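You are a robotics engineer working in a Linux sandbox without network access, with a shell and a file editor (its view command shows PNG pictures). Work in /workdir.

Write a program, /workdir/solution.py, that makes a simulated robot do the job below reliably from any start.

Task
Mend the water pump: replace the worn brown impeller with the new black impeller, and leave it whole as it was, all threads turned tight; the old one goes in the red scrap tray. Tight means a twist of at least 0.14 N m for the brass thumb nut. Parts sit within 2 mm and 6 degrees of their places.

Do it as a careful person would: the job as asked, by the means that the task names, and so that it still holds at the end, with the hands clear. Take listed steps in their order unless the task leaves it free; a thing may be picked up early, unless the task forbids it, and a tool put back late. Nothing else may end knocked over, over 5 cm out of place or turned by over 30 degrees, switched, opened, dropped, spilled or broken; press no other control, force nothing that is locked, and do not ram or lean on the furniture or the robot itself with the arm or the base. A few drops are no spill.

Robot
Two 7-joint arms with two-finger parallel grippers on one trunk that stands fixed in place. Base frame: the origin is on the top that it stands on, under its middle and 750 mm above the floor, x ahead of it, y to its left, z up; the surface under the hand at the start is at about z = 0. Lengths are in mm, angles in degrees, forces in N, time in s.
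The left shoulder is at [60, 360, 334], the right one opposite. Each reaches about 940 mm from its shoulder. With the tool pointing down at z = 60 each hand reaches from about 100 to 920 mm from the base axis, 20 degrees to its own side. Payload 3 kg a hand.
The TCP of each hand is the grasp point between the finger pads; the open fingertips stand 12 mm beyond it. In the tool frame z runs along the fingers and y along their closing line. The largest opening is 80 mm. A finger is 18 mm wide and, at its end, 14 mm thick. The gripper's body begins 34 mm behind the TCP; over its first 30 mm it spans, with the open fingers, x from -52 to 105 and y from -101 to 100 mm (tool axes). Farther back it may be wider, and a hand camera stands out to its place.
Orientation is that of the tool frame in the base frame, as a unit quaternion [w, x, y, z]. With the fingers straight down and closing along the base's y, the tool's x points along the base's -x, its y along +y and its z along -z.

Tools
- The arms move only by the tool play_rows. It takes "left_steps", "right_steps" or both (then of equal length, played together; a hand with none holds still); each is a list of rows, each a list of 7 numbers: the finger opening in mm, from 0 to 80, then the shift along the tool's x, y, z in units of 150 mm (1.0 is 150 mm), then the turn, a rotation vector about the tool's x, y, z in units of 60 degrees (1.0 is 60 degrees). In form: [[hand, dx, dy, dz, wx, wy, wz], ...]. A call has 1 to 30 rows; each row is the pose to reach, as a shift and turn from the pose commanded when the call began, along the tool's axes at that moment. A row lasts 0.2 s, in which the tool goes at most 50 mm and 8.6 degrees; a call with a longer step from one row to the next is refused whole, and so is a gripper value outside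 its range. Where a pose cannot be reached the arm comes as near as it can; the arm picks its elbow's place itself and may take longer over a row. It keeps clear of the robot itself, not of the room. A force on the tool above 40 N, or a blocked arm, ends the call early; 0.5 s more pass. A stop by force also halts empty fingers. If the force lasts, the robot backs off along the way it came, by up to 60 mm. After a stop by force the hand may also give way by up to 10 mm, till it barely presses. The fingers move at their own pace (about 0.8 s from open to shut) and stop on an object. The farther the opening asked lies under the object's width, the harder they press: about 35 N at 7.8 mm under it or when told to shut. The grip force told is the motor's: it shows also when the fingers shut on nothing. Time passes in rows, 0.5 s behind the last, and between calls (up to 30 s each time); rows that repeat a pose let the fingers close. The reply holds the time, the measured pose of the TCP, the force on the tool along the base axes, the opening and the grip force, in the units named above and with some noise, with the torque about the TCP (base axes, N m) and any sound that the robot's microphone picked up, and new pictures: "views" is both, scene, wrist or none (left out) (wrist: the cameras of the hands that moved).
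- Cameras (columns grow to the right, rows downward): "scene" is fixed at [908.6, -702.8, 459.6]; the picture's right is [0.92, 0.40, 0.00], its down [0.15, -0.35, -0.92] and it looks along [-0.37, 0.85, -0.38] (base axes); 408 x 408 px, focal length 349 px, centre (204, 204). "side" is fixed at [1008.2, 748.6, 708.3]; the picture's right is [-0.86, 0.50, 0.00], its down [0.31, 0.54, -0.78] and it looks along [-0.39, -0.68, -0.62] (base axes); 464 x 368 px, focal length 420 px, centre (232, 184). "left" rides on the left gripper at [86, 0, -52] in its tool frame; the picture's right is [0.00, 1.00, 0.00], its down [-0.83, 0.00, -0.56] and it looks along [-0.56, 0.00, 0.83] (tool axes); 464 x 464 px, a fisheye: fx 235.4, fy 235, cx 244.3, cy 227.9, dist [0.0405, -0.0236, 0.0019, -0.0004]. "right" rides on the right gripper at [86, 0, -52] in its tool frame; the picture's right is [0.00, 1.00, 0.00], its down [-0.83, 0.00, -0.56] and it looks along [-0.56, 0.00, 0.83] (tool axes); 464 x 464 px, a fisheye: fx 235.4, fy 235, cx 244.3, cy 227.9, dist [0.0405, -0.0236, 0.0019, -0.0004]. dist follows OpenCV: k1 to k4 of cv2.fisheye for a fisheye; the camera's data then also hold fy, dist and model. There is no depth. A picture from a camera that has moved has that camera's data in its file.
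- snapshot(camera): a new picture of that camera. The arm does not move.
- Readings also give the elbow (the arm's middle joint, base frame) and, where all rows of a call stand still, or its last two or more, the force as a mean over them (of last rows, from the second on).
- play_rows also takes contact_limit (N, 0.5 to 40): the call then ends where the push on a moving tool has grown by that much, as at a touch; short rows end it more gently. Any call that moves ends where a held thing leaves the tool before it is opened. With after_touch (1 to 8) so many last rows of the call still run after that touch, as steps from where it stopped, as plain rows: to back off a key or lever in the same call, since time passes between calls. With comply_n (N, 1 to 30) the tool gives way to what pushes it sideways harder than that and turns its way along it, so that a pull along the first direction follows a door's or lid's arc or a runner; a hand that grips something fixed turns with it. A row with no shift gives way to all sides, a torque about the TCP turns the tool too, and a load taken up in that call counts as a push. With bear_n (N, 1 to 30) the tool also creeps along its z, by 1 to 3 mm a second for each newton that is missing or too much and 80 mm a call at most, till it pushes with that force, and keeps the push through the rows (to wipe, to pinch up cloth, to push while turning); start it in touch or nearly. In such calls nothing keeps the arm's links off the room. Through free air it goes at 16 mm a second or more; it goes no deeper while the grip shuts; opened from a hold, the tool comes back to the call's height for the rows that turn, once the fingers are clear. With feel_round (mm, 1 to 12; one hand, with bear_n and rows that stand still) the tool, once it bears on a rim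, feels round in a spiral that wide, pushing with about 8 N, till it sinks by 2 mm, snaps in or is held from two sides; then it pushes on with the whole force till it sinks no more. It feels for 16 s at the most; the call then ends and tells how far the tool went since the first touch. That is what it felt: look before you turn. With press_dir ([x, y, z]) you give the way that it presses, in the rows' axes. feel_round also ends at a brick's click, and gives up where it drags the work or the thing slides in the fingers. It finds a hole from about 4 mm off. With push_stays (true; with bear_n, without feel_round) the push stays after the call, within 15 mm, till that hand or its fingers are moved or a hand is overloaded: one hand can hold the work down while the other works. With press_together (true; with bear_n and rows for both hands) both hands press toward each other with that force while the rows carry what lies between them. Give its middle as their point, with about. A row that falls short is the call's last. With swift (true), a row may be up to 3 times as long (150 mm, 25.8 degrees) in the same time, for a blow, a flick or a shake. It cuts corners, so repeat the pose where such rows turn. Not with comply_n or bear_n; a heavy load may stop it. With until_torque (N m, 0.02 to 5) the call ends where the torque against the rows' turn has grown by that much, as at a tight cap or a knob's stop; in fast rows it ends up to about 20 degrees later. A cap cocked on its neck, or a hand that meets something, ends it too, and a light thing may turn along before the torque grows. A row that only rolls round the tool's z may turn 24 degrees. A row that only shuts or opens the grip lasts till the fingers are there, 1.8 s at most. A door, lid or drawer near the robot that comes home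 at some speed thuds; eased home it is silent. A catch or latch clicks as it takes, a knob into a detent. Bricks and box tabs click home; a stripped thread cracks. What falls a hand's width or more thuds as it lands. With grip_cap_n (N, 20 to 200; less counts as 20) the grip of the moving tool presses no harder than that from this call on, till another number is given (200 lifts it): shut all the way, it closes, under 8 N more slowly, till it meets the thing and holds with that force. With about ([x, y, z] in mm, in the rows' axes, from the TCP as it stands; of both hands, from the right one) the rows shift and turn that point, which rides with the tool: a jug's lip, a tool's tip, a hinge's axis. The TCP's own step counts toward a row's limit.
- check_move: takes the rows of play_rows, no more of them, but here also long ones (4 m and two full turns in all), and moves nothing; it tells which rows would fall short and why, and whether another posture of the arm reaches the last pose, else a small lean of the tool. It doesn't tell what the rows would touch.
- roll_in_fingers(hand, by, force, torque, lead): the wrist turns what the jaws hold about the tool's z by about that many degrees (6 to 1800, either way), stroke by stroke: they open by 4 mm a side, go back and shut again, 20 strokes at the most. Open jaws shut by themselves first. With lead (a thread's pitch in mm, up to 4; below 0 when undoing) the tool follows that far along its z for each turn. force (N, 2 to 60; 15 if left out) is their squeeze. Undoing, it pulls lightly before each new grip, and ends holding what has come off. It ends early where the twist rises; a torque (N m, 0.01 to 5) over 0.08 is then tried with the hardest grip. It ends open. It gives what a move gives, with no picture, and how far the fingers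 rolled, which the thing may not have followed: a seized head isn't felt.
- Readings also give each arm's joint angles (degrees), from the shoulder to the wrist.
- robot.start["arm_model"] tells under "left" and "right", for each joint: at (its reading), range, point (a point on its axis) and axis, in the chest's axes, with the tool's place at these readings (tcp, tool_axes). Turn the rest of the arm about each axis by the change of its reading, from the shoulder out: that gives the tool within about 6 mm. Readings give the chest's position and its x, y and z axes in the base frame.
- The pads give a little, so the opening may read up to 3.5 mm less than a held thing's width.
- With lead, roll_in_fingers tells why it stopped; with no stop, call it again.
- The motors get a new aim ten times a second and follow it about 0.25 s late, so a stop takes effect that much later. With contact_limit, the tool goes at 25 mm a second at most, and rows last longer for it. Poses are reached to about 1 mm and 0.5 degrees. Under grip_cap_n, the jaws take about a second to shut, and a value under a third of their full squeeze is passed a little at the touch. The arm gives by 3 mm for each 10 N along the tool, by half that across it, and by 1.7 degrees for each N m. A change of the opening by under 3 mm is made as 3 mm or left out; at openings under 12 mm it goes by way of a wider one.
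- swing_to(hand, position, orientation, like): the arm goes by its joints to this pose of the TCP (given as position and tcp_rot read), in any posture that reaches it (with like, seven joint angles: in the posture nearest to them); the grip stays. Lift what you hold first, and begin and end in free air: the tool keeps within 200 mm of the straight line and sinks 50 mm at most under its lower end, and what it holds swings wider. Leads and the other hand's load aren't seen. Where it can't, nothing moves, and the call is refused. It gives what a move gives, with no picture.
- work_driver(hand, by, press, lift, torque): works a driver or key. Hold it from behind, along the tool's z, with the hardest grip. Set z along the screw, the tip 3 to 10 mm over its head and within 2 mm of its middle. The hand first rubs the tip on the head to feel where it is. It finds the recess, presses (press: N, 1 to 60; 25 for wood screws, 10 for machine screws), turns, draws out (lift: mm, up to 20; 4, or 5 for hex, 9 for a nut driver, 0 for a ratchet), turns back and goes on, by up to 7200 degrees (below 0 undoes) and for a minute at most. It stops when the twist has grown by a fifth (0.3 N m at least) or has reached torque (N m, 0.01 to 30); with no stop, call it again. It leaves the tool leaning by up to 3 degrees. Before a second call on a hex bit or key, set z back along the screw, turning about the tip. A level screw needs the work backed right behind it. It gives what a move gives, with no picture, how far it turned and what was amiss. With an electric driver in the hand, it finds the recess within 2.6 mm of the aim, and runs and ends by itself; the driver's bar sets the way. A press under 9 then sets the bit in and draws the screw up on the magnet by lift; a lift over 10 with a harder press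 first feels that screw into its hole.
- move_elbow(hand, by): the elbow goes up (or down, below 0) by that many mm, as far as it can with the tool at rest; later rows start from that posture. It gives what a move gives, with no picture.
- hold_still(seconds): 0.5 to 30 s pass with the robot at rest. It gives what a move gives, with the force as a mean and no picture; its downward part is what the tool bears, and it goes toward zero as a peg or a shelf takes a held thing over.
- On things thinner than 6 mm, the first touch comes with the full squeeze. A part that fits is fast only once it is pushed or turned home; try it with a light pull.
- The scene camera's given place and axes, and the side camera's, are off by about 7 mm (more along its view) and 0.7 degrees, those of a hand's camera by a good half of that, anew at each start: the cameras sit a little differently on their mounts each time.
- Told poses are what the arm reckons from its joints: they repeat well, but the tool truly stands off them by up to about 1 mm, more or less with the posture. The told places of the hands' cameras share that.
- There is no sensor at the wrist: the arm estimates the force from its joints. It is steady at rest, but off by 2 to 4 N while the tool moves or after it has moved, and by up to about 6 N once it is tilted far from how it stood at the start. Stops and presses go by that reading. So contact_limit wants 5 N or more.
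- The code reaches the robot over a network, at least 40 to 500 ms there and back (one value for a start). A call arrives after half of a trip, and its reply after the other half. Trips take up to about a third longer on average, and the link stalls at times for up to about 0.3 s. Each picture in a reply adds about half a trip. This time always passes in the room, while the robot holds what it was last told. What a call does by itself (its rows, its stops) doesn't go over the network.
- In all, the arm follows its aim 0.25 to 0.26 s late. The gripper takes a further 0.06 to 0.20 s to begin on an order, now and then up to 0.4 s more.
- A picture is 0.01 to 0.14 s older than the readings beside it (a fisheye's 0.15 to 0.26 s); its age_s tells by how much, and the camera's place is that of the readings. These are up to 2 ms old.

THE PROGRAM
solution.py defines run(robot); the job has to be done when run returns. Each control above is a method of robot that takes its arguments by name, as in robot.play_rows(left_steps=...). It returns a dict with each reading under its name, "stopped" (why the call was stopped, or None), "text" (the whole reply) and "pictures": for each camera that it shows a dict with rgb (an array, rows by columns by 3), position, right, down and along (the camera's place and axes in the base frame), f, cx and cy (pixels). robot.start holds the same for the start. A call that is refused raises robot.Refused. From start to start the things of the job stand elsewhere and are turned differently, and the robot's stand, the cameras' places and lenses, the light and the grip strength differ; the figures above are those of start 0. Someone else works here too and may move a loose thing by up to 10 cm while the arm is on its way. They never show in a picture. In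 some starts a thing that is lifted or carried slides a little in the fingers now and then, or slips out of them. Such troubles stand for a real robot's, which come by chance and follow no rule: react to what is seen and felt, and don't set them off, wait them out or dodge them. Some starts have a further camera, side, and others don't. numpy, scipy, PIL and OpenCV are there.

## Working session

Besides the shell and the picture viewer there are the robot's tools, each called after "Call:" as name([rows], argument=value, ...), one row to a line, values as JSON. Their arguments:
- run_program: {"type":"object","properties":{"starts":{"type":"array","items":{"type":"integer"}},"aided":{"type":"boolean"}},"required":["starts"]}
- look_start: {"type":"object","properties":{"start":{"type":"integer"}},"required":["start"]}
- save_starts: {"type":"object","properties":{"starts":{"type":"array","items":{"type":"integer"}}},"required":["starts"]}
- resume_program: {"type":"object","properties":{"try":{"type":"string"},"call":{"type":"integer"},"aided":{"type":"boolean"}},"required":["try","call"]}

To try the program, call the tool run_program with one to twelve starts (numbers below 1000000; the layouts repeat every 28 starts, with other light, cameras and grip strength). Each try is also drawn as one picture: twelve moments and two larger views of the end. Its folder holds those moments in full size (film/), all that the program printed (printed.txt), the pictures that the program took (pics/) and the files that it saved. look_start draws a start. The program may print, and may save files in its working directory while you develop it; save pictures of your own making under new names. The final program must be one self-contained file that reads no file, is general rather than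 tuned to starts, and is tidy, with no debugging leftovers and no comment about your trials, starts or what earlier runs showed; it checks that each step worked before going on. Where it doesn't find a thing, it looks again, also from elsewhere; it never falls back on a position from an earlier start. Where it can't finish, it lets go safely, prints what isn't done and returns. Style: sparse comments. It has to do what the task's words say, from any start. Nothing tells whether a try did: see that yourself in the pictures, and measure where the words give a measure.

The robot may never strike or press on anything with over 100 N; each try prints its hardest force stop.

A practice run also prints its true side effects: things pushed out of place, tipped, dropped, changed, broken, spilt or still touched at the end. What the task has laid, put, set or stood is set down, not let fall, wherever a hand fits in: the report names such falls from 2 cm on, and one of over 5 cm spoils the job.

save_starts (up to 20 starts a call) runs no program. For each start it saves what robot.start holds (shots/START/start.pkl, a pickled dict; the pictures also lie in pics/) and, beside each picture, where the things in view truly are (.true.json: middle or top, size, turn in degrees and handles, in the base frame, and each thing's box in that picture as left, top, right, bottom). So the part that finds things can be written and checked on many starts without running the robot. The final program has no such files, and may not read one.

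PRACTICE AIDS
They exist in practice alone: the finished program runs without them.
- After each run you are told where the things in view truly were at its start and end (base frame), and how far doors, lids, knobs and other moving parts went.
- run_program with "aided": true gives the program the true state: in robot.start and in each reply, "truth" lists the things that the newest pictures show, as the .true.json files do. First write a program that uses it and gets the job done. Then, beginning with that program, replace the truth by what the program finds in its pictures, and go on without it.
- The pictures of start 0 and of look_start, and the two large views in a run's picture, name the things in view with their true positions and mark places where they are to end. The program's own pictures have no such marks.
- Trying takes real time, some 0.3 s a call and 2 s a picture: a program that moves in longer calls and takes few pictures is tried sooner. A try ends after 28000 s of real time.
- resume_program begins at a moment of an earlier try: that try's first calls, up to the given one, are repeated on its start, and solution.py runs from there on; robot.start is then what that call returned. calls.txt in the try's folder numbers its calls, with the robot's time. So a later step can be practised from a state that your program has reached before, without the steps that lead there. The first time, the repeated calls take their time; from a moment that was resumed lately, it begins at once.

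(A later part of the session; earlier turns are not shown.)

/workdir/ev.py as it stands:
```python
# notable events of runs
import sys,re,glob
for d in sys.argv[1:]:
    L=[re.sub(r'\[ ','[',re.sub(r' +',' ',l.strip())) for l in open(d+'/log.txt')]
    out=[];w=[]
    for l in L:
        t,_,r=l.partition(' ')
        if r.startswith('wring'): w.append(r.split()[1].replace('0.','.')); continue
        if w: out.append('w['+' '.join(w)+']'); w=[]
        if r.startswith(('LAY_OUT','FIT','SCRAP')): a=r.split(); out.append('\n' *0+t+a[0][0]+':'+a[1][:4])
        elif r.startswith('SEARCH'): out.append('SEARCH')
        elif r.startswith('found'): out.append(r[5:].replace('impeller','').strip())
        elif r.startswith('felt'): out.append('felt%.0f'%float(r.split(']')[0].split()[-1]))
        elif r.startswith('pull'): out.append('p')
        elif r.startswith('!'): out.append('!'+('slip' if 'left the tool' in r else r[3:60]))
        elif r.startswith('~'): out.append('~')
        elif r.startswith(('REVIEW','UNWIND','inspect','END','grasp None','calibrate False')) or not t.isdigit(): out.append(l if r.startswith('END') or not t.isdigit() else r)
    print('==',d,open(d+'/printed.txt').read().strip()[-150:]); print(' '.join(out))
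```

Call:
run_program(starts=[9,14,15,16,18,20], aided=true)

```text
start 9: the program ran to its end; ended at 1266 s after 589 calls; force stops 0; side effects: none; picture: runs/025_start9/film.png
truly, at the start (base frame, mm): water pump base middle [501.0, -29.0, 63.0], turned 97.0 degrees; black impeller middle [690.0, -240.0, 20.0], turned 2.0 degrees; cream pump housing middle [501.0, -29.0, 59.0], turned 97.0 degrees; blue slinger ring middle [501.0, -29.0, 81.0], turned 97.0 degrees; brass thumb nut middle [468.0, -84.0, 59.0], turned 97.0 degrees; brass thumb nut middle [455.0, 15.0, 59.0], turned 97.0 degrees; brass thumb nut middle [547.0, -74.0, 59.0], turned 97.0 degrees; brass thumb nut middle [534.0, 26.0, 59.0], turned 97.0 degrees; red scrap tray top [539.0, 283.0, 4.0], turned 91.0 degrees; new part board middle [646.0, -284.0, 11.0], turned 90.0 degrees; red scrap tray middle [539.0, 283.0, 15.0], turned 91.0 degrees; pump board middle [445.0, -300.0, 5.0], turned 90.0 degrees
truly, at the end (base frame, mm): water pump base middle [500.0, -27.0, 63.0], turned 97.0 degrees; black impeller middle [500.0, -27.0, 53.0], turned 96.0 degrees; cream pump housing middle [500.0, -27.0, 58.0], turned 97.0 degrees; blue slinger ring middle [499.0, -27.0, 80.0], turned 110.0 degrees; brass thumb nut middle [466.0, -82.0, 59.0], turned 141.0 degrees; brass thumb nut middle [454.0, 18.0, 59.0], turned -155.0 degrees; brass thumb nut middle [545.0, -72.0, 59.0], turned -170.0 degrees; brass thumb nut middle [534.0, 27.0, 59.0], turned 15.0 degrees; worn brown impeller middle [541.0, 283.0, 15.0], turned 120.0 degrees; red scrap tray top [539.0, 282.0, 4.0], turned 91.0 degrees; used spark plug middle [426.0, 645.0, 45.0], turned 0.0 degrees; used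 spark plug middle [390.0, 645.0, 45.0], turned 0.0 degrees; spark plug block middle [426.0, 645.0, 15.0], turned 0.0 degrees; plug tester hood middle [182.0, 750.0, 127.0], turned to -0.0 degrees (shut 0.0, open 100.0); invoice pad middle [480.0, 800.0, 4.0], turned 90.0 degrees; spark plug tester test key middle [266.0, 772.0, 50.0], slid to -0.0 (shut 0.0, open 2.0)
truly, parts that move: plug tester hood turns from 0 (shut) to 100 (open) degrees: -0 at the start, -0 to -0 on the way, -0 at the end; spark plug tester test key slides from 0 (shut) to 2 (open) mm: -0 at the start, -0 to -0 on the way, -0 at the end

start 14: the program ran to its end; ended at 1148 s after 516 calls; force stops 0; side effects: none; picture: runs/025_start14/film.png
truly, at the start (base frame, mm): water pump base middle [463.0, 5.0, 63.0], turned 122.0 degrees; black impeller middle [706.0, -293.0, 19.0], turned -150.0 degrees; cream pump housing middle [463.0, 5.0, 59.0], turned 122.0 degrees; blue slinger ring middle [463.0, 5.0, 81.0], turned 122.0 degrees; brass thumb nut middle [455.0, -59.0, 59.0], turned 122.0 degrees; brass thumb nut middle [402.0, 26.0, 59.0], turned 122.0 degrees; brass thumb nut middle [523.0, -16.0, 59.0], turned 122.0 degrees; brass thumb nut middle [470.0, 69.0, 59.0], turned 122.0 degrees; red scrap tray top [564.0, 288.0, 4.0], turned 90.0 degrees; new part board middle [645.0, -295.0, 11.0], turned 90.0 degrees; red scrap tray middle [564.0, 288.0, 15.0], turned 90.0 degrees; pump board middle [445.0, -300.0, 5.0], turned 90.0 degrees
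truly, at the end (base frame, mm): water pump base middle [463.0, 4.0, 63.0], turned 122.0 degrees; black impeller middle [463.0, 4.0, 53.0], turned -59.0 degrees; cream pump housing middle [463.0, 5.0, 58.0], turned 122.0 degrees; blue slinger ring middle [464.0, 4.0, 80.0], turned 121.0 degrees; brass thumb nut middle [456.0, -60.0, 59.0], turned -135.0 degrees; brass thumb nut middle [403.0, 25.0, 59.0], turned 55.0 degrees; brass thumb nut middle [524.0, -17.0, 59.0], turned 101.0 degrees; brass thumb nut middle [471.0, 68.0, 59.0], turned 159.0 degrees; worn brown impeller middle [564.0, 288.0, 15.0], turned 60.0 degrees; red scrap tray top [564.0, 288.0, 4.0], turned 90.0 degrees; used spark plug middle [426.0, 645.0, 45.0], turned 0.0 degrees; used spark plug middle [390.0, 645.0, 45.0], turned 0.0 degrees; spark plug block middle [426.0, 645.0, 15.0], turned 0.0 degrees; spark plug tester test key middle [266.0, 772.0, 50.0], slid to -0.0 (shut 0.0, open 2.0); pump board middle [445.0, -300.0, 5.0], turned 90.0 degrees; red scrap tray middle [564.0, 288.0, 15.0], turned 90.0 degrees
truly, parts that move: plug tester hood turns from 0 (shut) to 100 (open) degrees: -0 at the start, -0 to -0 on the way, -0 at the end; spark plug tester test key slides from 0 (shut) to 2 (open) mm: -0 at the start, -0 to -0 on the way, -0 at the end

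start 15: the program ran to its end; ended at 1056 s after 541 calls; force stops 0; side effects: none; picture: runs/025_start15/film.png
truly, at the start (base frame, mm): water pump base middle [440.0, 23.0, 63.0], turned 70.0 degrees; black impeller middle [705.0, -291.0, 20.0], turned 140.0 degrees; cream pump housing middle [440.0, 23.0, 59.0], turned 70.0 degrees; blue slinger ring middle [440.0, 23.0, 81.0], turned 70.0 degrees; brass thumb nut middle [386.0, -11.0, 59.0], turned 70.0 degrees; brass thumb nut middle [419.0, 83.0, 59.0], turned 70.0 degrees; brass thumb nut middle [461.0, -38.0, 59.0], turned 70.0 degrees; brass thumb nut middle [495.0, 56.0, 59.0], turned 70.0 degrees; red scrap tray top [538.0, 286.0, 4.0], turned 91.0 degrees; new part board middle [663.0, -302.0, 11.0], turned 82.0 degrees; pump board middle [442.0, -327.0, 5.0], turned 90.0 degrees; red scrap tray middle [538.0, 286.0, 15.0], turned 91.0 degrees
truly, at the end (base frame, mm): water pump base middle [440.0, 22.0, 63.0], turned 70.0 degrees; black impeller middle [440.0, 22.0, 53.0], turned -171.0 degrees; cream pump housing middle [440.0, 23.0, 58.0], turned 70.0 degrees; blue slinger ring middle [440.0, 22.0, 80.0], turned 70.0 degrees; brass thumb nut middle [385.0, -11.0, 59.0], turned 146.0 degrees; brass thumb nut middle [420.0, 83.0, 59.0], turned -93.0 degrees; brass thumb nut middle [460.0, -39.0, 59.0], turned -116.0 degrees; brass thumb nut middle [495.0, 55.0, 59.0], turned 157.0 degrees; worn brown impeller middle [539.0, 287.0, 15.0], turned 60.0 degrees; red scrap tray top [538.0, 286.0, 4.0], turned 91.0 degrees; used spark plug middle [426.0, 645.0, 45.0], turned 0.0 degrees; used spark plug middle [390.0, 645.0, 45.0], turned 0.0 degrees; spark plug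 block middle [426.0, 645.0, 15.0], turned 0.0 degrees; pump board middle [442.0, -327.0, 5.0], turned 90.0 degrees; plug tester hood middle [182.0, 750.0, 127.0], turned to -0.0 degrees (shut 0.0, open 100.0); invoice pad middle [480.0, 800.0, 4.0], turned 90.0 degrees
truly, parts that move: plug tester hood turns from 0 (shut) to 100 (open) degrees: -0 at the start, -0 to -0 on the way, -0 at the end; spark plug tester test key slides from 0 (shut) to 2 (open) mm: -0 at the start, -0 to -0 on the way, -0 at the end

start 16: the program ran to its end; ended at 1083 s after 540 calls; force stops 0; side effects: none; picture: runs/025_start16/film.png
truly, at the start (base frame, mm): water pump base middle [559.0, 127.0, 63.0], turned 124.0 degrees; black impeller middle [700.0, -191.0, 20.0], turned -54.0 degrees; cream pump housing middle [559.0, 127.0, 59.0], turned 124.0 degrees; blue slinger ring middle [559.0, 127.0, 81.0], turned 124.0 degrees; brass thumb nut middle [554.0, 63.0, 59.0], turned 124.0 degrees; brass thumb nut middle [498.0, 146.0, 59.0], turned 124.0 degrees; brass thumb nut middle [621.0, 108.0, 59.0], turned 124.0 degrees; brass thumb nut middle [564.0, 191.0, 59.0], turned 124.0 degrees; red scrap tray top [541.0, 382.0, 4.0], turned 91.0 degrees; new part board middle [664.0, -185.0, 11.0], turned 91.0 degrees; red scrap tray middle [541.0, 382.0, 15.0], turned 91.0 degrees; pump board middle [445.0, -200.0, 5.0], turned 90.0 degrees
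truly, at the end (base frame, mm): water pump base middle [558.0, 127.0, 63.0], turned 124.0 degrees; black impeller middle [557.0, 127.0, 53.0], turned 63.0 degrees; cream pump housing middle [557.0, 128.0, 58.0], turned 124.0 degrees; blue slinger ring middle [558.0, 127.0, 80.0], turned 124.0 degrees; brass thumb nut middle [553.0, 64.0, 59.0], turned -3.0 degrees; brass thumb nut middle [497.0, 146.0, 59.0], turned 119.0 degrees; brass thumb nut middle [619.0, 108.0, 59.0], turned -20.0 degrees; brass thumb nut middle [563.0, 191.0, 59.0], turned -84.0 degrees; worn brown impeller middle [544.0, 383.0, 15.0], turned 60.0 degrees; red scrap tray top [541.0, 382.0, 4.0], turned 91.0 degrees; used spark plug middle [426.0, 745.0, 45.0], turned 0.0 degrees; used spark plug middle [390.0, 745.0, 45.0], turned 0.0 degrees; spark plug block middle [426.0, 745.0, 15.0], turned 0.0 degrees; red scrap tray middle [541.0, 382.0, 15.0], turned 91.0 degrees; trolling motor tiller middle [344.0, -813.0, 56.0], turned to -35.0 degrees (shut -35.0, open 35.0)
truly, parts that move: trolling motor tiller turns from -35 (shut) to 35 (open) degrees: -35 at the start, -35 to -35 on the way, -35 at the end

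start 18: the program ran to its end; ended at 1105 s after 515 calls; force stops 0; side effects: none; picture: runs/025_start18/film.png
truly, at the start (base frame, mm): water pump base middle [455.0, 33.0, 63.0], turned 48.0 degrees; black impeller middle [652.0, -314.0, 20.0], turned 80.0 degrees; cream pump housing middle [455.0, 33.0, 59.0], turned 48.0 degrees; blue slinger ring middle [455.0, 33.0, 81.0], turned 48.0 degrees; brass thumb nut middle [392.0, 23.0, 59.0], turned 48.0 degrees; brass thumb nut middle [459.0, 97.0, 59.0], turned 48.0 degrees; brass thumb nut middle [451.0, -30.0, 59.0], turned 48.0 degrees; brass thumb nut middle [518.0, 44.0, 59.0], turned 48.0 degrees; red scrap tray top [557.0, 271.0, 4.0], turned 89.0 degrees; red scrap tray middle [557.0, 271.0, 15.0], turned 89.0 degrees; water pump leaflet middle [205.0, 77.0, 133.0], turned 87.0 degrees; new part board middle [662.0, -315.0, 11.0], turned 80.0 degrees; pump board middle [445.0, -300.0, 5.0], turned 90.0 degrees
truly, at the end (base frame, mm): water pump base middle [454.0, 33.0, 63.0], turned 47.0 degrees; black impeller middle [454.0, 33.0, 53.0], turned 108.0 degrees; cream pump housing middle [454.0, 34.0, 58.0], turned 47.0 degrees; blue slinger ring middle [454.0, 33.0, 80.0], turned 46.0 degrees; brass thumb nut middle [390.0, 24.0, 59.0], turned -122.0 degrees; brass thumb nut middle [459.0, 97.0, 59.0], turned -89.0 degrees; brass thumb nut middle [449.0, -31.0, 59.0], turned -54.0 degrees; brass thumb nut middle [517.0, 42.0, 59.0], turned 49.0 degrees; worn brown impeller middle [558.0, 271.0, 15.0], turned 60.0 degrees; red scrap tray top [557.0, 271.0, 4.0], turned 89.0 degrees; used spark plug middle [426.0, 645.0, 45.0], turned 0.0 degrees; used spark plug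 middle [390.0, 645.0, 45.0], turned 0.0 degrees; spark plug block middle [426.0, 645.0, 15.0], turned 0.0 degrees; plug tester hood middle [182.0, 750.0, 127.0], turned to -0.0 degrees (shut 0.0, open 100.0); invoice pad middle [480.0, 800.0, 4.0], turned 90.0 degrees; pump board middle [445.0, -300.0, 5.0], turned 90.0 degrees
truly, parts that move: plug tester hood turns from 0 (shut) to 100 (open) degrees: -0 at the start, -0 to -0 on the way, -0 at the end; spark plug tester test key slides from 0 (shut) to 2 (open) mm: -0 at the start, -0 to -0 on the way, -0 at the end

start 20: the program ran to its end; ended at 1336 s after 632 calls; force stops 0; side effects: none; picture: runs/025_start20/film.png
truly, at the start (base frame, mm): water pump base middle [560.0, -14.0, 63.0], turned 120.0 degrees; black impeller middle [701.0, -360.0, 17.0], turned 150.0 degrees; cream pump housing middle [560.0, -14.0, 59.0], turned 120.0 degrees; blue slinger ring middle [560.0, -14.0, 81.0], turned 120.0 degrees; brass thumb nut middle [551.0, -78.0, 59.0], turned 120.0 degrees; brass thumb nut middle [501.0, 9.0, 59.0], turned 120.0 degrees; brass thumb nut middle [620.0, -37.0, 59.0], turned 120.0 degrees; brass thumb nut middle [570.0, 49.0, 59.0], turned 120.0 degrees; red scrap tray top [537.0, 275.0, 4.0], turned 90.0 degrees; pump board middle [445.0, -300.0, 5.0], turned 90.0 degrees; new part board middle [645.0, -295.0, 11.0], turned 90.0 degrees; red scrap tray middle [537.0, 275.0, 15.0], turned 90.0 degrees; water pump leaflet middle [180.0, 35.0, 133.0], turned 92.0 degrees
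truly, at the end (base frame, mm): water pump base middle [555.0, -16.0, 63.0], turned 117.0 degrees; black impeller middle [555.0, -16.0, 53.0], turned -64.0 degrees; cream pump housing middle [555.0, -16.0, 58.0], turned 116.0 degrees; blue slinger ring middle [555.0, -16.0, 80.0], turned 116.0 degrees; brass thumb nut middle [542.0, -78.0, 59.0], turned -99.0 degrees; brass thumb nut middle [497.0, 11.0, 59.0], turned -79.0 degrees; brass thumb nut middle [613.0, -42.0, 59.0], turned 130.0 degrees; brass thumb nut middle [568.0, 47.0, 59.0], turned 89.0 degrees; worn brown impeller middle [537.0, 276.0, 15.0], turned 60.0 degrees; red scrap tray top [537.0, 275.0, 4.0], turned 90.0 degrees; pump board middle [445.0, -300.0, 5.0], turned 90.0 degrees; red scrap tray middle [537.0, 275.0, 15.0], turned 90.0 degrees
truly, parts that move: plug tester hood turns from 0 (shut) to 100 (open) degrees: -0 at the start, -0 to -0 on the way, -0 at the end; spark plug tester test key slides from 0 (shut) to 2 (open) mm: -0 at the start, -0 to -0 on the way, -0 at the end
```

```bash
cd /workdir; python3 ev.py runs/025_*
```

```text
== runs/025_start14 
SEARCH new  [705.7 -293.2 17.1] lean 20 103L:nut p 180L:nut p 251L:nut p 323L:nut p 402L:ring 430L:hous 458L:cup 492L:worn 516S:worn 550F:new 550L:new 578F:new felt58 616F:cup 646F:hous felt73 681F:ring felt92 716F:nut 744F:nut w[1 1 1] 802F:nut SEARCH nut [539. -345. 19.] lean 0 835F:nut 863F:nut w[1 1 1] 923F:nut felt76 949F:nut w[1 1 1] 1009F:nut felt75 1044F:nut w[0 1 1 1] inspect 1148 END
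== runs/025_start15 
SEARCH new  [705.4 -291.2 20. ] lean 0 92L:nut p !slip SEARCH nut [481.7 -278.6 19. ] lean 0 184L:nut p 256L:nut p 322L:nut p 391L:ring 414L:hous 437L:cup !slip SEARCH cup [440.7 22.7 54.5] lean 0 mounted 464L:cup !slip SEARCH cup [517.5 -210.3 21.5] lean 0 508L:cup 538L:worn 557S:worn 587F:new 587L:new 611F:new felt61 640F:cup 665F:hous 690F:ring felt91 720F:nut 742F:nut w[1 1 1] 796F:nut felt76 818F:nut w[1 1 1] 873F:nut 892F:nut w[1 1 1] 945F:nut 965F:nut w[1 1 1] inspect 1056 END
== runs/025_start16 
SEARCH new  [700.4 -190.2 20. ] lean 0 98L:nut p 170L:nut p 237L:nut p p 318L:nut p p 406L:ring 431L:hous 456L:cup 487L:worn !slip SEARCH !'s far as the arm can: row 5 (row 5: the arm is stretched worn  [559.1 128.6 53. ] lean 0 mounted 508L:worn 532S:worn 562F:new 562L:new 586F:new felt64 616F:cup 644F:hous 670F:ring felt90 698F:nut 724F:nut w[0 1 1 1] 795F:nut 818F:nut w[1 1 1] 876F:nut 897F:nut w[0 0 1 1 1] 980F:nut felt75 1002F:nut w[1 1 1] inspect 1083 END
== runs/025_start18 
SEARCH new  [651.9 -313.6 20. ] lean 0 103L:nut p 183L:nut p 251L:nut p 321L:nut p 392L:ring 418L:hous 444L:cup 473L:worn 495S:worn 526F:new 526L:new 553F:new felt59 584F:cup 612F:hous felt72 645F:ring felt91 686F:nut felt75 714F:nut w[1 1 1] 773F:nut felt75 798F:nut w[1 1 1] 853F:nut felt76 877F:nut w[1 1 1] 933F:nut 955F:nut w[1 1 1] inspect SEARCH nut [517.1 42.1 59. ] lean 0 mounted 1105 END
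== runs/025_start20 
SEARCH new  [700.7 -360.1 16.7] lean 17 96L:nut p 174L:nut p p 256L:nut p p 338L:nut p p 427L:ring 451L:hous 479L:cup 510L:worn 532S:worn 560F:new 560L:new 586F:new felt60 618F:cup 644F:hous felt72 690F:ring felt92 725F:nut 750F:nut w[0 0 0 0 0 1 0 0 1 0 1 1] 927F:nut w[1 0 1 0 0 0 1 1 1] 1048F:nut 1071F:nut w[0 1 1 1] 1141F:nut 1160F:nut w[1 1 1] 1215F:nut felt75 1238F:nut w[0 1 1 1] inspect 1336 END
== runs/025_start9 
SEARCH new  [689.7 -238.4 18.4] lean 1 102L:nut p 182L:nut p 250L:nut p p 336L:nut p 412L:ring !slip SEARCH ring [501. -27.8 81. ] lean 0 mounted 444L:ring REVIEW SEARCH nut [484.5 -340.9 19. ] lean 0 516L:hous 542L:cup 573L:worn 598S:worn 630F:new 630L:new 657F:new felt61 689F:cup 717F:hous 746F:ring felt91 779F:nut SEARCH nut [385.9 -393.4 19. ] lean 0 819F:nut 850F:nut w[0 1 1 1] 922F:nut felt76 954F:nut w[0 1 1 1] 1031F:nut felt76 1055F:nut w[0 1 0 1 1 1] 1147F:nut 1172F:nut w[1 1 1] inspect 1266 END
```

```bash
cd /workdir && wc -l src/*.py && cat mk.sh && cat src/a_base.py
```

```text
   48 src/a_base.py
   82 src/b_world.py
  231 src/c_see.py
  174 src/d_arm.py
  593 src/e_job.py
   63 src/z_debug.py
 1191 total
#!/bin/bash
cd /workdir; cat src/[a-e]_*.py > tmp/clean.py
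if [ "$1" = final ]; then cp tmp/clean.py solution.py; else cat tmp/clean.py src/z_debug.py "$@" > solution.py; fi
python3 -c "import ast;ast.parse(open('solution.py').read())"
"""Replaces the impeller of a water pump, guided by the hand cameras."""
import time
from collections import namedtuple

import cv2
import numpy as np
from scipy.ndimage import maximum_filter1d
from scipy.optimize import least_squares
from scipy.spatial.transform import Rotation as Rot

UP = np.array([0.0, 0.0, 1.0])
RANDOM = np.random.default_rng(0)


class Stuck(Exception):
    """The job can't go on."""


class Slipped(Exception):
    """A part has left the fingers; the arguments are the arm and the part."""


def wrap(angle, about=0.0, period=360.0):
    return (angle - about + period / 2) % period - period / 2 + about


def unit(angle):
    return np.array([np.cos(np.radians(angle)), np.sin(np.radians(angle))])


def bearing(v):
    return float(np.degrees(np.arctan2(v[1], v[0])))


def distance(a, b):
    return float(np.hypot(a[0] - b[0], a[1] - b[1]))


def at(xy, z):
    return np.array([xy[0], xy[1], z], float)


def rotation(vector):
    return Rot.from_rotvec(vector, degrees=True).as_matrix()


def box(xs, ys, zs):
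    return np.array([(x, y, z) for x in xs for y in ys for z in zs], float)
```

```bash
cd /workdir && cat src/b_world.py
```

```text
# ---------------------------------------------------------------- things and free room

BOARD_TOP, TRAY_FLOOR, SEAT, FLANGE_TOP, STUD_TOP, DOME_TOP, SHAFT_TOP = 9.0, 4.0, 42.0, 49.0, 64.0, 76.0, 125.0
STUDS = [(-50, 40), (-50, -40), (50, -40), (50, 40)]
BOLTS = [(u, v) for u in (-88, 88) for v in (-62, 62)]

# hold: the TCP's height over the underside; opening, grip: the openings to approach and to hold with (rubber is held
# lightly); seat: the underside's height on the pump; period: the turn after which it looks the same (0: round)
Kind = namedtuple('Kind', 'radius height hold opening grip seat period')
KINDS = {'nut': Kind(11, 20, 20, 34, 0, FLANGE_TOP, 0), 'ring': Kind(16, 10, 16.5, 46, 25, DOME_TOP, 0),
         'housing': Kind(30, 34, 31, 78, 0, SEAT, 360), 'cup': Kind(27, 25, 17, 70, 0, SEAT, 0),
         'worn impeller': Kind(24, 22, 17, 64, 35, SEAT, 60), 'new impeller': Kind(24, 22, 17, 64, 35, SEAT, 60)}

# upright blocks (u, v, half length, half width, rounding, bottom, top) that make up each thing
SOLIDS = {name: [(0, 0, 0, 0, kind.radius, 0, kind.height)] for name, kind in KINDS.items()}
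SOLIDS.update({
    'housing': [(0, 0, 50, 40, 11, 0, 7), (0, 0, 0, 0, 30, 7, 34), (43, 0, 0, 0, 9, 7, 34)],
    'pump': [(0, 0, 100, 75, 0, 0, 12), (0, 0, 64, 46, 11, 12, SEAT), (0, 0, 0, 0, 7, SEAT, SHAFT_TOP)] +
            [(*c, 0, 0, 3, SEAT, STUD_TOP) for c in STUDS] + [(*c, 0, 0, 7, 12, 19) for c in BOLTS],
    'board': [(0, 0, 130, 120, 0, 0, BOARD_TOP)],
    'small board': [(0, 0, 60, 55, 0, 0, BOARD_TOP), (0, 0, 0, 0, 6, BOARD_TOP, 21)],
    'tray': [(0, 0, 75, 60, 0, 0, TRAY_FLOOR)] + [(s * 73, 0, 2, 60, 0, 0, 30) for s in (-1, 1)] +
            [(0, s * 58, 75, 2, 0, 0, 30) for s in (-1, 1)]})


class Thing:
    """A loose part is placed by its middle, any other thing by the middle of its base."""

    def __init__(self, name, xy=(0, 0), z=0.0, yaw=0.0):
        self.name, self.kind = name, KINDS.get(name)
        self.half = self.kind.height / 2 if self.kind else 0.0
        self.hull = np.array([(*(np.array([u, v]) + np.sign(unit(a).round(3)) * [hu, hv] + r * unit(a)), z - self.half)
                              for u, v, hu, hv, r, *ends in SOLIDS[name] for z in ends for a in range(0, 360, 15)])
        self.centre, self.turn = at(xy, z + self.half), rotation(UP * yaw)
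        self.mounted = False

    xy = property(lambda self: self.centre[:2])
    z = property(lambda self: self.points()[:, 2].min())
    yaw = property(lambda self: bearing(self.turn[:, 0]))
    lean = property(lambda self: float(np.degrees(np.arccos(np.clip(self.turn[2, 2], -1, 1)))))

    def points(self):
        return self.centre + self.hull @ self.turn.T

    def local(self, u, v):
        return self.xy + self.turn[:2, :2] @ [u, v]

    def covers(self, xy, inset):
        return np.all(abs((xy - self.xy) @ self.turn[:2, :2]) < np.subtract(SOLIDS[self.name][0][2:4], inset))

    def adopt(self, fit):
        self.centre, self.turn = fit.centre, fit.turn
        if self.lean > 90 and self.name in ('ring', 'new impeller'):
            self.turn = self.turn * [1, -1, -1]

    def settle(self, floor):
        """Lets the part come to rest on the nearest of its ends or its side."""
        hinge = np.cross(UP, self.turn[:, 2])
        self.turn = rotation(hinge / (np.linalg.norm(hinge) + 1e-9) * -wrap(self.lean, 0, 90)) @ self.turn
        self.centre = self.centre + UP * (floor - self.z)

    def height(self, xy, margin):
        if self.lean > 10:
            points = self.points()
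            near = np.linalg.norm(xy - self.xy, axis=-1) <= np.linalg.norm(points[:, :2] - self.xy, axis=1).max() + margin
            return near * points[:, 2].max()
        u, v = np.moveaxis((xy - self.xy) @ self.turn[:2, :2], -1, 0)
        top = np.zeros(xy.shape[:-1])
        for cu, cv, hu, hv, radius, _, z in SOLIDS[self.name]:
            away = np.hypot(np.maximum(abs(u - cu) - hu, 0), np.maximum(abs(v - cv) - hv, 0))
            top = np.where(away <= radius + margin, np.maximum(top, self.centre[2] - self.half + z), top)
        return top


def skyline(things, xy, margin):
    """Height of whatever stands within margin of these places; the leaflet leans before the trunk."""
    top = np.where(abs(xy[..., 1]) < 300 + margin, np.clip((305 + margin - xy[..., 0]) * 1.8, 0, 270), 0.0)
    for thing in things:
        top = np.maximum(top, thing.height(xy, margin))
    return top
```

```bash
cd /workdir && cat src/c_see.py
```

```text
# ---------------------------------------------------------------- seeing

def outline(radius, half=(0, 0), centre=(0, 0), count=24):
    """Places and outward normals along a circle or a rounded rectangle."""
    if any(half):
        spread = np.linspace(-1, 1, count // 4)
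        rows = [(s * (half[0] + radius), t * half[1], s, 0) for s in (-1, 1) for t in spread] + \
               [(t * half[0], s * (half[1] + radius), 0, s) for s in (-1, 1) for t in spread]
    else:
        rows = [(*(radius * unit(a)), *unit(a)) for a in np.arange(count) * 360 / count]
    return [(np.add(row[:2], centre), at(row[2:], 0)) for row in rows]


def hole(radius, centre=(0, 0), count=8):
    return [(xy, -normal) for xy, normal in outline(radius, centre=centre, count=count)]


def vanes(bend):
    rows = []
    for angle in range(0, 360, 60):
        rows += [(12.3 * unit(angle + 30), at(unit(angle + 30), 0)), (23.2 * unit(angle + bend), at(unit(angle + bend), 0))]
        rows += [(r * unit(angle + bend * r / 23) + 1.9 * unit(angle + side), at(unit(angle + side), 0))
                 for r in (16.5, 20.5) for side in (-90, 90)]
    return rows


# An edge is (point, normal of its face, way out of that face, normal of a second face). It shows while its own face
# is turned to the camera and the second one is not. An edge without a second face is a marking.

def marks(line, z, side=1):
    return [(at(xy, z), side * UP, normal, 0 * UP) for xy, normal in line]


def rim(line, z, side):
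    return [edge for xy, normal in line for edge in
            ((at(xy, z), side * UP, normal, normal), (at(xy, z), normal, side * UP, side * UP))]


def flanks(radius, heights):
    return [(at(radius * unit(a), z), at(unit(a - s * 10), 0), at(unit(a + s * 90), 0), at(unit(a + s * 10), 0))
            for a in range(0, 360, 20) for s in (-1, 1) for z in heights]


def prism(line, low, high):
    return rim(line, high, 1) + rim(line, low, -1) + marks(line[::2], high) + marks(line[::2], low, -1)


def impeller(bend, bore):
    line = vanes(bend) + hole(bore, count=12)
    return marks(line, 22) + marks(line, 0, -1) + prism(line[1:36:6], 0, 22) + flanks(21.5, (4, 11, 18))


WASHERS = [edge for c in BOLTS for edge in marks(outline(9, centre=c, count=8), 13)]
FLANGE = outline(11, (50, 40), count=32)
EDGES = {name: np.array(edges).transpose(1, 0, 2) for name, edges in {
    'washer': marks(outline(9), 13),
    'open pump': marks(FLANGE, SEAT) + WASHERS + marks(outline(6, count=8), SHAFT_TOP),
    'pump': marks(FLANGE, FLANGE_TOP) + WASHERS + marks(outline(6, count=8), SHAFT_TOP),
    'nut': prism(outline(10.3, count=16), 9, 20) + flanks(10.3, (12, 17)) + marks(hole(3.3), 20) +
           marks(hole(3.3) + outline(7.3, count=8), 0, -1) + rim(outline(7.3, count=12), 0, -1) + flanks(7.3, (2, 6)),
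    'ring': prism(outline(16), 0, 10) + flanks(16, (2.5, 7.5)) + marks(hole(7.8), 10) + marks(hole(7.8), 0, -1),
    'cup': prism(outline(26.6), 0, 25) + flanks(26.6, (4, 12.5, 21)) + marks(hole(8, count=12), 25) + marks(hole(8, count=12), 24, -1),
    'housing': prism(FLANGE, 0, 7) + marks(outline(29.6, count=16) + hole(7.8) + hole(6, (43, 0), 12) + outline(8.5, centre=(43, 0), count=8), 34) +
               marks([row for c in STUDS for row in hole(3.2, c, 4)], 7) + marks(hole(27, count=16), 0, -1),
    'worn impeller': impeller(8, 7.8),
    'new impeller': impeller(0, 10),
    'board': marks(outline(6, (124, 114), count=40), BOARD_TOP),
    'small board': marks(outline(6, (54, 49), count=32), BOARD_TOP),
    'tray': marks(outline(3, (72, 57), count=32), 30),
}.items()}

# ranges of warmth (red over blue), greenness and lightness, as logarithms
TONES = np.array([[1, 0, -1], [-.5, 1, -.5], [1 / 3, 1 / 3, 1 / 3]], np.float32).T
STEEL, WOOD = [(-.15, .25), (-.04, .06), (3.9, 6)], [(.2, .6), (0, .1), (4.4, 6)]
COLOURS = {'washer': STEEL, 'open pump': STEEL, 'pump': [(-.15, .4), (-.04, .09), (3.9, 6)], 'cup': STEEL,
           'nut': [(.55, 1.3), (.11, .35), (3.9, 6)], 'ring': [(-1.5, -.55), (-.3, .02), (3, 6)],
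           'housing': [(.05, .35), (-.02, .09), (4.3, 6)], 'worn impeller': [(.25, .75), (-.12, .02), (3.5, 4.6)],
           'new impeller': [(-.15, .25), (-.06, .06), (2, 4.1)], 'board': WOOD, 'small board': WOOD,
           'tray': [(.5, 1.5), (-.8, -.2), (3, 6)]}
Fit = namedtuple('Fit', 'score centre turn')


def tones(picture):
    return cv2.GaussianBlur(np.log(picture['rgb'].astype(np.float32) + 15), (0, 0), 1.0)


def likeness(samples, name):
    colour = samples @ TONES
    return 1 / (1 + np.sum(((colour - np.clip(colour, *np.transpose(COLOURS[name]))) / [.2, .07, .4]) ** 2, 1))


class View:
    """A hand camera's picture, with the camera's colour cast and the error of its mount taken out."""

    def __init__(self, picture, arm):
        self.picture, self.tone = picture, tones(picture) - arm.cast
        self.place(arm.mount)
        rows, columns = np.indices(self.tone.shape[:2])
        self.tone[np.hypot(columns - picture['cx'], rows - picture['cy']) > 235] = np.nan
        half = arm.width / 2
        hand = [box((-20, 23), (y, y + 20), (-34, -75)) for y in range(-100, 100, 20)]
        for s in (-1, 1):
            hand += [box((-9, 9), (s * half, s * (half + 14)), (12, -8)),
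                     np.vstack([box((-10, 10), (s * (half + 4), s * (half + 16)), (-4,)),
                                box((-12, 12), (s * (half + 16), s * (half + 40)), (-34,))])]
        for piece in hand:
            self.hide(arm.pos + piece @ arm.rot.T)

    def place(self, mount):
        axes = np.array([self.picture[k] for k in ('right', 'down', 'along')], float).T
        self.origin, self.axes = self.picture['position'] + axes @ mount[:3], axes @ rotation(mount[3:])

    def project(self, points):
        x, y, z = np.moveaxis((points - self.origin) @ self.axes, -1, 0)
        off, p = np.hypot(x, y) + 1e-6, self.picture
        angle = np.arctan2(off, z)
        scale = angle * np.polyval(np.r_[p['dist'][3::-1], 1], np.minimum(angle * angle, 2)) / off
        return np.stack([p['cx'] - .5 + p['f'] * scale * x, p['cy'] - .5 + p['fy'] * scale * y], -1)

    def hide(self, points):
        cv2.fillConvexPoly(self.tone, cv2.convexHull(self.project(points).round().astype(np.int32)), (np.nan,) * 3)

    def sample(self, points):
        pixels = np.resize(self.project(points).astype(np.float32), (len(points) // 500 + 1, 500, 2))
        return cv2.remap(self.tone, pixels, None, cv2.INTER_LINEAR, borderValue=(np.nan,) * 3).reshape(-1, 3)[:len(points)]

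    def evidence(self, name, centres, turns, slack):
        """For each pose: how much of the shape's edges the picture shows, how much is in sight, and how much there is."""
        point, normal, out, second = EDGES[name]
        point = point - UP * (KINDS[name].height / 2 if name in KINDS else 0)
        eye = np.einsum('pi,pij->pj', self.origin - centres, turns)
        pose, edge = np.nonzero((eye @ normal.T > np.sum(point * normal, 1)) & (eye @ second.T <= np.sum(point * second, 1)))
        ray = eye[pose] - point[edge]
        reach = np.linalg.norm(ray, axis=1)
        across = np.cross(np.cross(normal, out)[edge], ray)
        length = np.linalg.norm(across, axis=1) + 1e-6
        across *= (np.maximum(slack, 1.3 * reach / self.picture['f']) / length)[:, None]
        middle, across = np.einsum('pij,kpj->kpi', turns[pose], [point[edge], across])
        inner, outer = (self.sample(centres[pose] + middle + s * across) for s in (-1, 1))
        marking = ~second.any(1)[edge]
        shown = np.tanh(np.linalg.norm(inner - outer, axis=1) / 0.4) * likeness(inner, name)
        shown *= np.where(marking, 1, 1 - 0.4 * likeness(outer, name))
        weight = np.where(marking, np.sum(ray * normal[edge], 1), length) / reach
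        return np.array([np.bincount(pose, w * weight, len(centres)) for w in (np.nan_to_num(shown), ~np.isnan(shown), 1)])


def scores(views, name, centres, turns, slack=0.0):
    shown, seen, whole = np.hstack([sum(view.evidence(name, centres[i:i + 2000], turns[i:i + 2000], slack) for view in views)
                                    for i in range(0, len(centres), 2000)])
    return shown / np.maximum(seen, 0.6 * whole + 1e-6)


def refine(views, name, centres, turns, shift, rise, tip, spin):
    """Breeds the best of these poses, scattering them less and less in place, height, lean and yaw."""
    size = np.hypot(*EDGES[name][0, :, :2].T).max()
    keep = int(np.clip(len(centres) // 200, 20, 120))
    for shrink in 0.8 ** np.arange(np.log(0.08 / shift) / np.log(0.8)):
        score = scores(views, name, centres, turns, min(shift * shrink, size / 4))
        best = np.argsort(-score)[:keep]
        fit = Fit(score[best[0]], centres[best[0]], turns[best[0]])
        parents = np.tile(best, 16 if tip else 8)
        noise = RANDOM.normal(0, shrink, (len(parents), 6)) * [shift, shift, rise, tip, tip, spin]
        noise[:keep] = 0
        centres, turns = centres[parents] + noise[:, :3], rotation(noise[:, 3:]) @ turns[parents]
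        keep = max(20, keep * 3 // 4)
    return fit


def match(views, name, centre, turn, reach, swing=0.0, rise=0.0, tip=0.0):
    """The best fit within reach of this centre, turned by up to swing."""
    size = np.hypot(*EDGES[name][0, :, :2].T).max()
    step = min(max(1.5, reach / 8), size / 4, 10)
    spin = min(swing, np.degrees(step / size))
    count = int(200 + 4 * (reach / step) ** 2 * (swing / spin if swing else 1))
    noise = RANDOM.uniform(-1, 1, (count, 6)) * [reach, reach, rise, tip, tip, swing]
    return refine(views, name, centre + noise[:, :3], rotation(noise[:, 3:]) @ turn, step, rise / 2, tip / 2, spin)


def either_way(views, fit):
    """Tells by its outlet which way round the housing lies."""
    fits = [match(views, 'housing', fit.centre, fit.turn * [s, s, 1], 2, 1) for s in (1, -1)]
    return max(fits, key=lambda fit: fit.score)


def hunt(views, part, things, xy, reach):
    """The best fit of a part that may lie any way up on the things within reach of xy."""
    places = xy + RANDOM.uniform(-reach, reach, (20000, 2))
    floor = skyline(things, places, 0)
    probes = np.c_[places, floor + part.half][:, None] + [at(0.6 * part.kind.radius * unit(a), 0) for a in range(0, 360, 60)]
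    colour = sum(np.nan_to_num(likeness(view.sample(probes.reshape(-1, 3)), part.name)).reshape(-1, 6).mean(1) for view in views)
    chance = np.where(places[:, 0] > 300, colour, 0) ** 4 + 1e-9
    step, count, fits = min(part.kind.radius / 4, 6), int(1500 + 30 * reach), []
    for lean, free in [(0, 0), (0, 1)] + [(90, 0), (180, 0), (90, 1)] * (part.name != 'housing'):
        picks = RANDOM.choice(len(places), count, p=chance / chance.sum())
        angles = RANDOM.uniform([0, lean - 45 * free, 0], [360, lean + 45 * free, 360], (count, 3))
        turns = Rot.from_euler('ZYZ', angles, degrees=True).as_matrix()
        centres = np.c_[places[picks], floor[picks] + np.max(-turns[:, 2] @ part.hull[::2].T, axis=1)]
        fit = refine(views, part.name, centres, turns, step, step * free, 12 * free, 15)
        fits.append(fit._replace(score=fit.score + (-0.06 if free else 0.06 * (lean == 90))))
    fit = max(fits, key=lambda fit: fit.score)
    return either_way(views, fit) if part.name == 'housing' else fit


def calibrate(arm, views, pump):
    """Finds the error of the camera's mount from the nuts, the ring and the washers of the closed pump."""
    marks = [('nut', c, FLANGE_TOP + 10, 10) for c in STUDS] + [('ring', (0, 0), DOME_TOP + 5, 5)] + \
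            [('washer', c, 0, 13) for c in BOLTS]
    found = []
    for view in views:
        whole = match([view], 'pump', pump.centre, pump.turn, 15, 5)
        for name, place, z, top in marks:
            fit = match([view], name, whole.centre + whole.turn @ at(place, z), np.eye(3), 4)
            if fit.score > 0.35:
                found.append((view, at(place, z + top), view.project(fit.centre + UP * top)))

    def misses(guess):
        turn = rotation(UP * (pump.yaw + guess[8]))
        for view in views:
            view.place(guess[:6])
        return np.concatenate([view.project(pump.centre + at(guess[6:8], 0) + turn @ point) - pixel
                               for view, point, pixel in found] + [guess[:3] / 20, guess[3:6] / 2])

    result = least_squares(misses, np.zeros(9), loss='soft_l1', f_scale=0.3)
    if len(found) < 18 or np.median(abs(result.fun)) > 0.8:
        return False
    misses(result.x)
    arm.mount = result.x[:6]
    pump.centre, pump.turn = pump.centre + at(result.x[6:8], 0), rotation(UP * (pump.yaw + result.x[8]))
    return True
```

```bash
cd /workdir && cat src/d_arm.py
```

```text
# ---------------------------------------------------------------- moving

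def pose_at(xy, z, yaw=0.0, tilt=0.0, roll=0.0):
    """At zero the fingers point down and close along y; tilt raises the camera, roll tips the closing line."""
    return np.array([xy[0], xy[1], z, yaw, tilt, roll], float)


def attitude(pose):
    return Rot.from_euler('ZXY', [pose[3], pose[5], 180 + pose[4]], degrees=True).as_matrix()


def raised(pose, by):
    return pose + [0, 0, by, 0, 0, 0]


def hand_points(opening):
    """Points on the fingers, the palm, the wrist and the camera, in tool axes."""
    half = opening / 2
    fingers = [(x, s * (half + out), z) for s in (-1, 1) for x in (-9, 0, 9) for out, z in
               ((0, 12), (7, 12), (14, 12), (0, 2), (14, 2), (0, -7), (16, -7), (22, -16), (28, -25))]
    palm = [(x, y, z) for y in range(-100, 101, 8) for x, z in
            ((22, -34), (8, -34), (-6, -34), (-20, -34), (-20, -50), (-20, -66), (-20, -82))]
    back = [(x, y, z) for y in (-16, -5, 5, 16) for x, z in
            ((-30, -42), (-41, -42), (-52, -42), (-52, -57), (-52, -72), (-52, -87))]
    camera = [(x, y, z) for y in (-20, -7, 7, 20) for x, z in ((75, -47), (87, -47), (99, -47), (110, -47), (110, -86))]
    wrist = [(*(55 * unit(a)), z) for a in range(0, 360, 30) for z in (-100, -130, -160)]
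    return np.array(fingers + palm + back + camera + wrist, float)


def lowest(things, pose, points, margin):
    """The lowest height of this pose at which these points of the tool touch nothing, nor the wide wrist the leaflet."""
    points, wrist = points @ attitude(pose).T, -207 * attitude(pose)[:, 2]
    return max(np.max(skyline(things, pose[:2] + points[:, :2], margin) - points[:, 2]),
               skyline([], pose[:2] + wrist[:2], 195) - wrist[2])


class Arm:
    def __init__(self, robot, side):
        self.robot, self.side = robot, side
        self.sign = 1 if side == 'left' else -1
        self.opening, self.aim, self.parked = 80.0, np.zeros(6), False
        self.load = self.offset = self.twist = None
        self.mount, self.cast = np.zeros(6), 0.0
        self.read(robot.start)
        self.resync()
        palm = np.median(tones(self.look().picture)[425:445, 200:290], axis=(0, 1))
        self.cast = palm - palm.mean()

    def read(self, reply):
        self.pos = np.array(reply[self.side + '_position'], float)
        self.stopped, self.report = str(reply.get('stopped') or ''), reply.get('text', '')
        self.width, self.squeeze = (reply[self.side + key] for key in ('_gripper_width', '_gripper_force'))
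        self.rot = Rot.from_quat(np.roll(reply[self.side + '_tcp_rot'], -1)).as_matrix()

    def resync(self):
        """Rows count from the commanded pose (origin, axes); after a stop that is the measured one."""
        self.origin, self.axes = self.pos.copy(), self.rot.copy()
        yaw, roll, tilt = Rot.from_matrix(self.rot * [-1, 1, -1]).as_euler('ZXY', degrees=True)
        self.aim = np.r_[self.pos, wrap(yaw, self.aim[3]), tilt, roll]

    def trim(self):
        """In free air the measured pose tells how far the commanded one has drifted."""
        miss = self.pos - self.origin
        self.origin = self.origin + miss * (0.5 if np.linalg.norm(miss) < 1.5 else 0.9)
        self.axes = rotation(0.4 * Rot.from_matrix(self.rot @ self.axes.T).as_rotvec(degrees=True)) @ self.axes

    def look(self):
        time.sleep(0.3)  # pictures lag behind the readings
        return View(self.robot.snapshot(camera=self.side)['pictures'][self.side], self)

    def outward(self, xy):
        return bearing(xy - np.array([60, 360 * self.sign]))

    def mid_yaw(self, xy):
        """The yaw that puts the last joint in the middle of its range."""
        return self.outward(xy) - 45 * self.sign

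    def rows(self, steps):
        rows, last = [], np.zeros(3)
        for pose, opening in steps:
            turn = Rot.from_matrix(self.axes.T @ attitude(pose)).as_rotvec(degrees=True)
            other = turn * (1 - 360 / max(np.linalg.norm(turn), 1))
            last = other if np.linalg.norm(turn) > 90 and other @ last > turn @ last else turn
            rows.append([float(v) for v in (opening, *(pose[:3] - self.origin) @ self.axes / 150, *last / 60)])
        return {self.side + '_steps': rows}

    def play(self, steps, free=False, **options):
        """Plays (pose, opening) steps and tells whether they ran to their end."""
        reply = self.robot.play_rows(**self.rows(steps), **options)
        self.read(reply)
        self.aim, self.opening = steps[-1]
        self.origin, self.axes, self.parked = self.aim[:3], attitude(self.aim), False
        ended = not self.stopped and 'out of reach' not in self.report
        if not ended:
            self.resync()
        elif free:
            self.trim()
        if self.load:
            part = self.load
            part.centre, part.turn = self.pos + self.rot @ self.offset, self.rot @ self.twist
            if 'left the tool' in self.report or not self.holds(part):
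                self.load = None
                raise Slipped(self, part)
        return ended

    def follow(self, poses, opening, **options):
        return all(self.play([(pose, opening) for pose in poses[i:i + 24]], **options) for i in range(0, len(poses), 24))

    def count(self, goal, speed):
        way = goal - self.aim
        return int(np.ceil(max(np.linalg.norm(way[:3]) / (0.2 * speed), np.linalg.norm(way[3:]) / 7, 1)))

    def move(self, goal, opening=None, speed=100, hold=0, free=True, **options):
        poses = list(np.linspace(self.aim, goal, self.count(goal, speed) + 1)[1:]) + [goal] * hold
        return self.follow(poses, self.opening if opening is None else opening, free=free, **options)

    def rise(self, by, speed=120):
        return self.move(raised(self.aim, by), speed=speed)

    def unwind(self):
        """Takes a cramped arm by its joints back to the pose and posture of the start."""
        self.rise(max(0, 280 - self.aim[2]))
        position, turn, joints = (list(self.robot.start[self.side + key]) for key in ('_position', '_tcp_rot', '_joint angles'))
        try:
            self.read(self.robot.swing_to(hand=self.side, position=position, orientation=turn, like=joints))
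        except self.robot.Refused:
            return
        self.aim = np.zeros(6)
        self.resync()

    def ease(self, goal, limit=12):
        """Goes slowly, and no farther than a touch."""
        return self.move(goal, speed=25, free=False, contact_limit=limit)

    def feel(self):
        """Bears down and feels round for the hole."""
        self.play([(self.aim, self.opening)] * 3, bear_n=10, feel_round=3, press_dir=(-self.axes[2]).tolist())
        self.resync()

    def grip(self, opening):
        self.move(self.aim, opening, free=False)

    def reaches(self, poses):
        steps, last = [], self.aim
        for pose in poses:
            steps += [(p, self.opening) for p in np.linspace(last, pose, int(abs(pose[3] - last[3]) // 45) + 2)[1:]]
            last = pose
        return 'short' not in self.robot.check_move(**self.rows(steps))['text']

    def holds(self, part):
        return self.squeeze > 2.5 and self.width > part.kind.radius

    def seize(self, part):
        """Notes how the part sits in the fingers."""
        self.load, self.offset, self.twist = part, (part.centre - self.pos) @ self.rot, self.rot.T @ part.turn

    def release(self):
        part, self.load = self.load, None
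        self.grip(part.kind.opening)

    def squash(self):
        """How the grip deforms a rubber part."""
        kind, closing = self.load.kind, self.rot[:, 1]
        return np.eye(3) - (1 - self.width / (2 * kind.radius - 1) if kind.grip else 0) * np.outer(closing, closing)

    def load_points(self):
        return self.offset + self.load.hull @ self.twist.T if self.load else np.zeros((0, 3))

    def bringing(self, xy, z, yaw, tilt):
        """The pose that brings the held part's middle over xy and its underside to z."""
        axes = attitude(pose_at(xy, z, yaw, tilt))
        return pose_at(xy - (axes @ self.offset)[:2], z - np.min(self.load_points() @ axes[2]), yaw, tilt)
```

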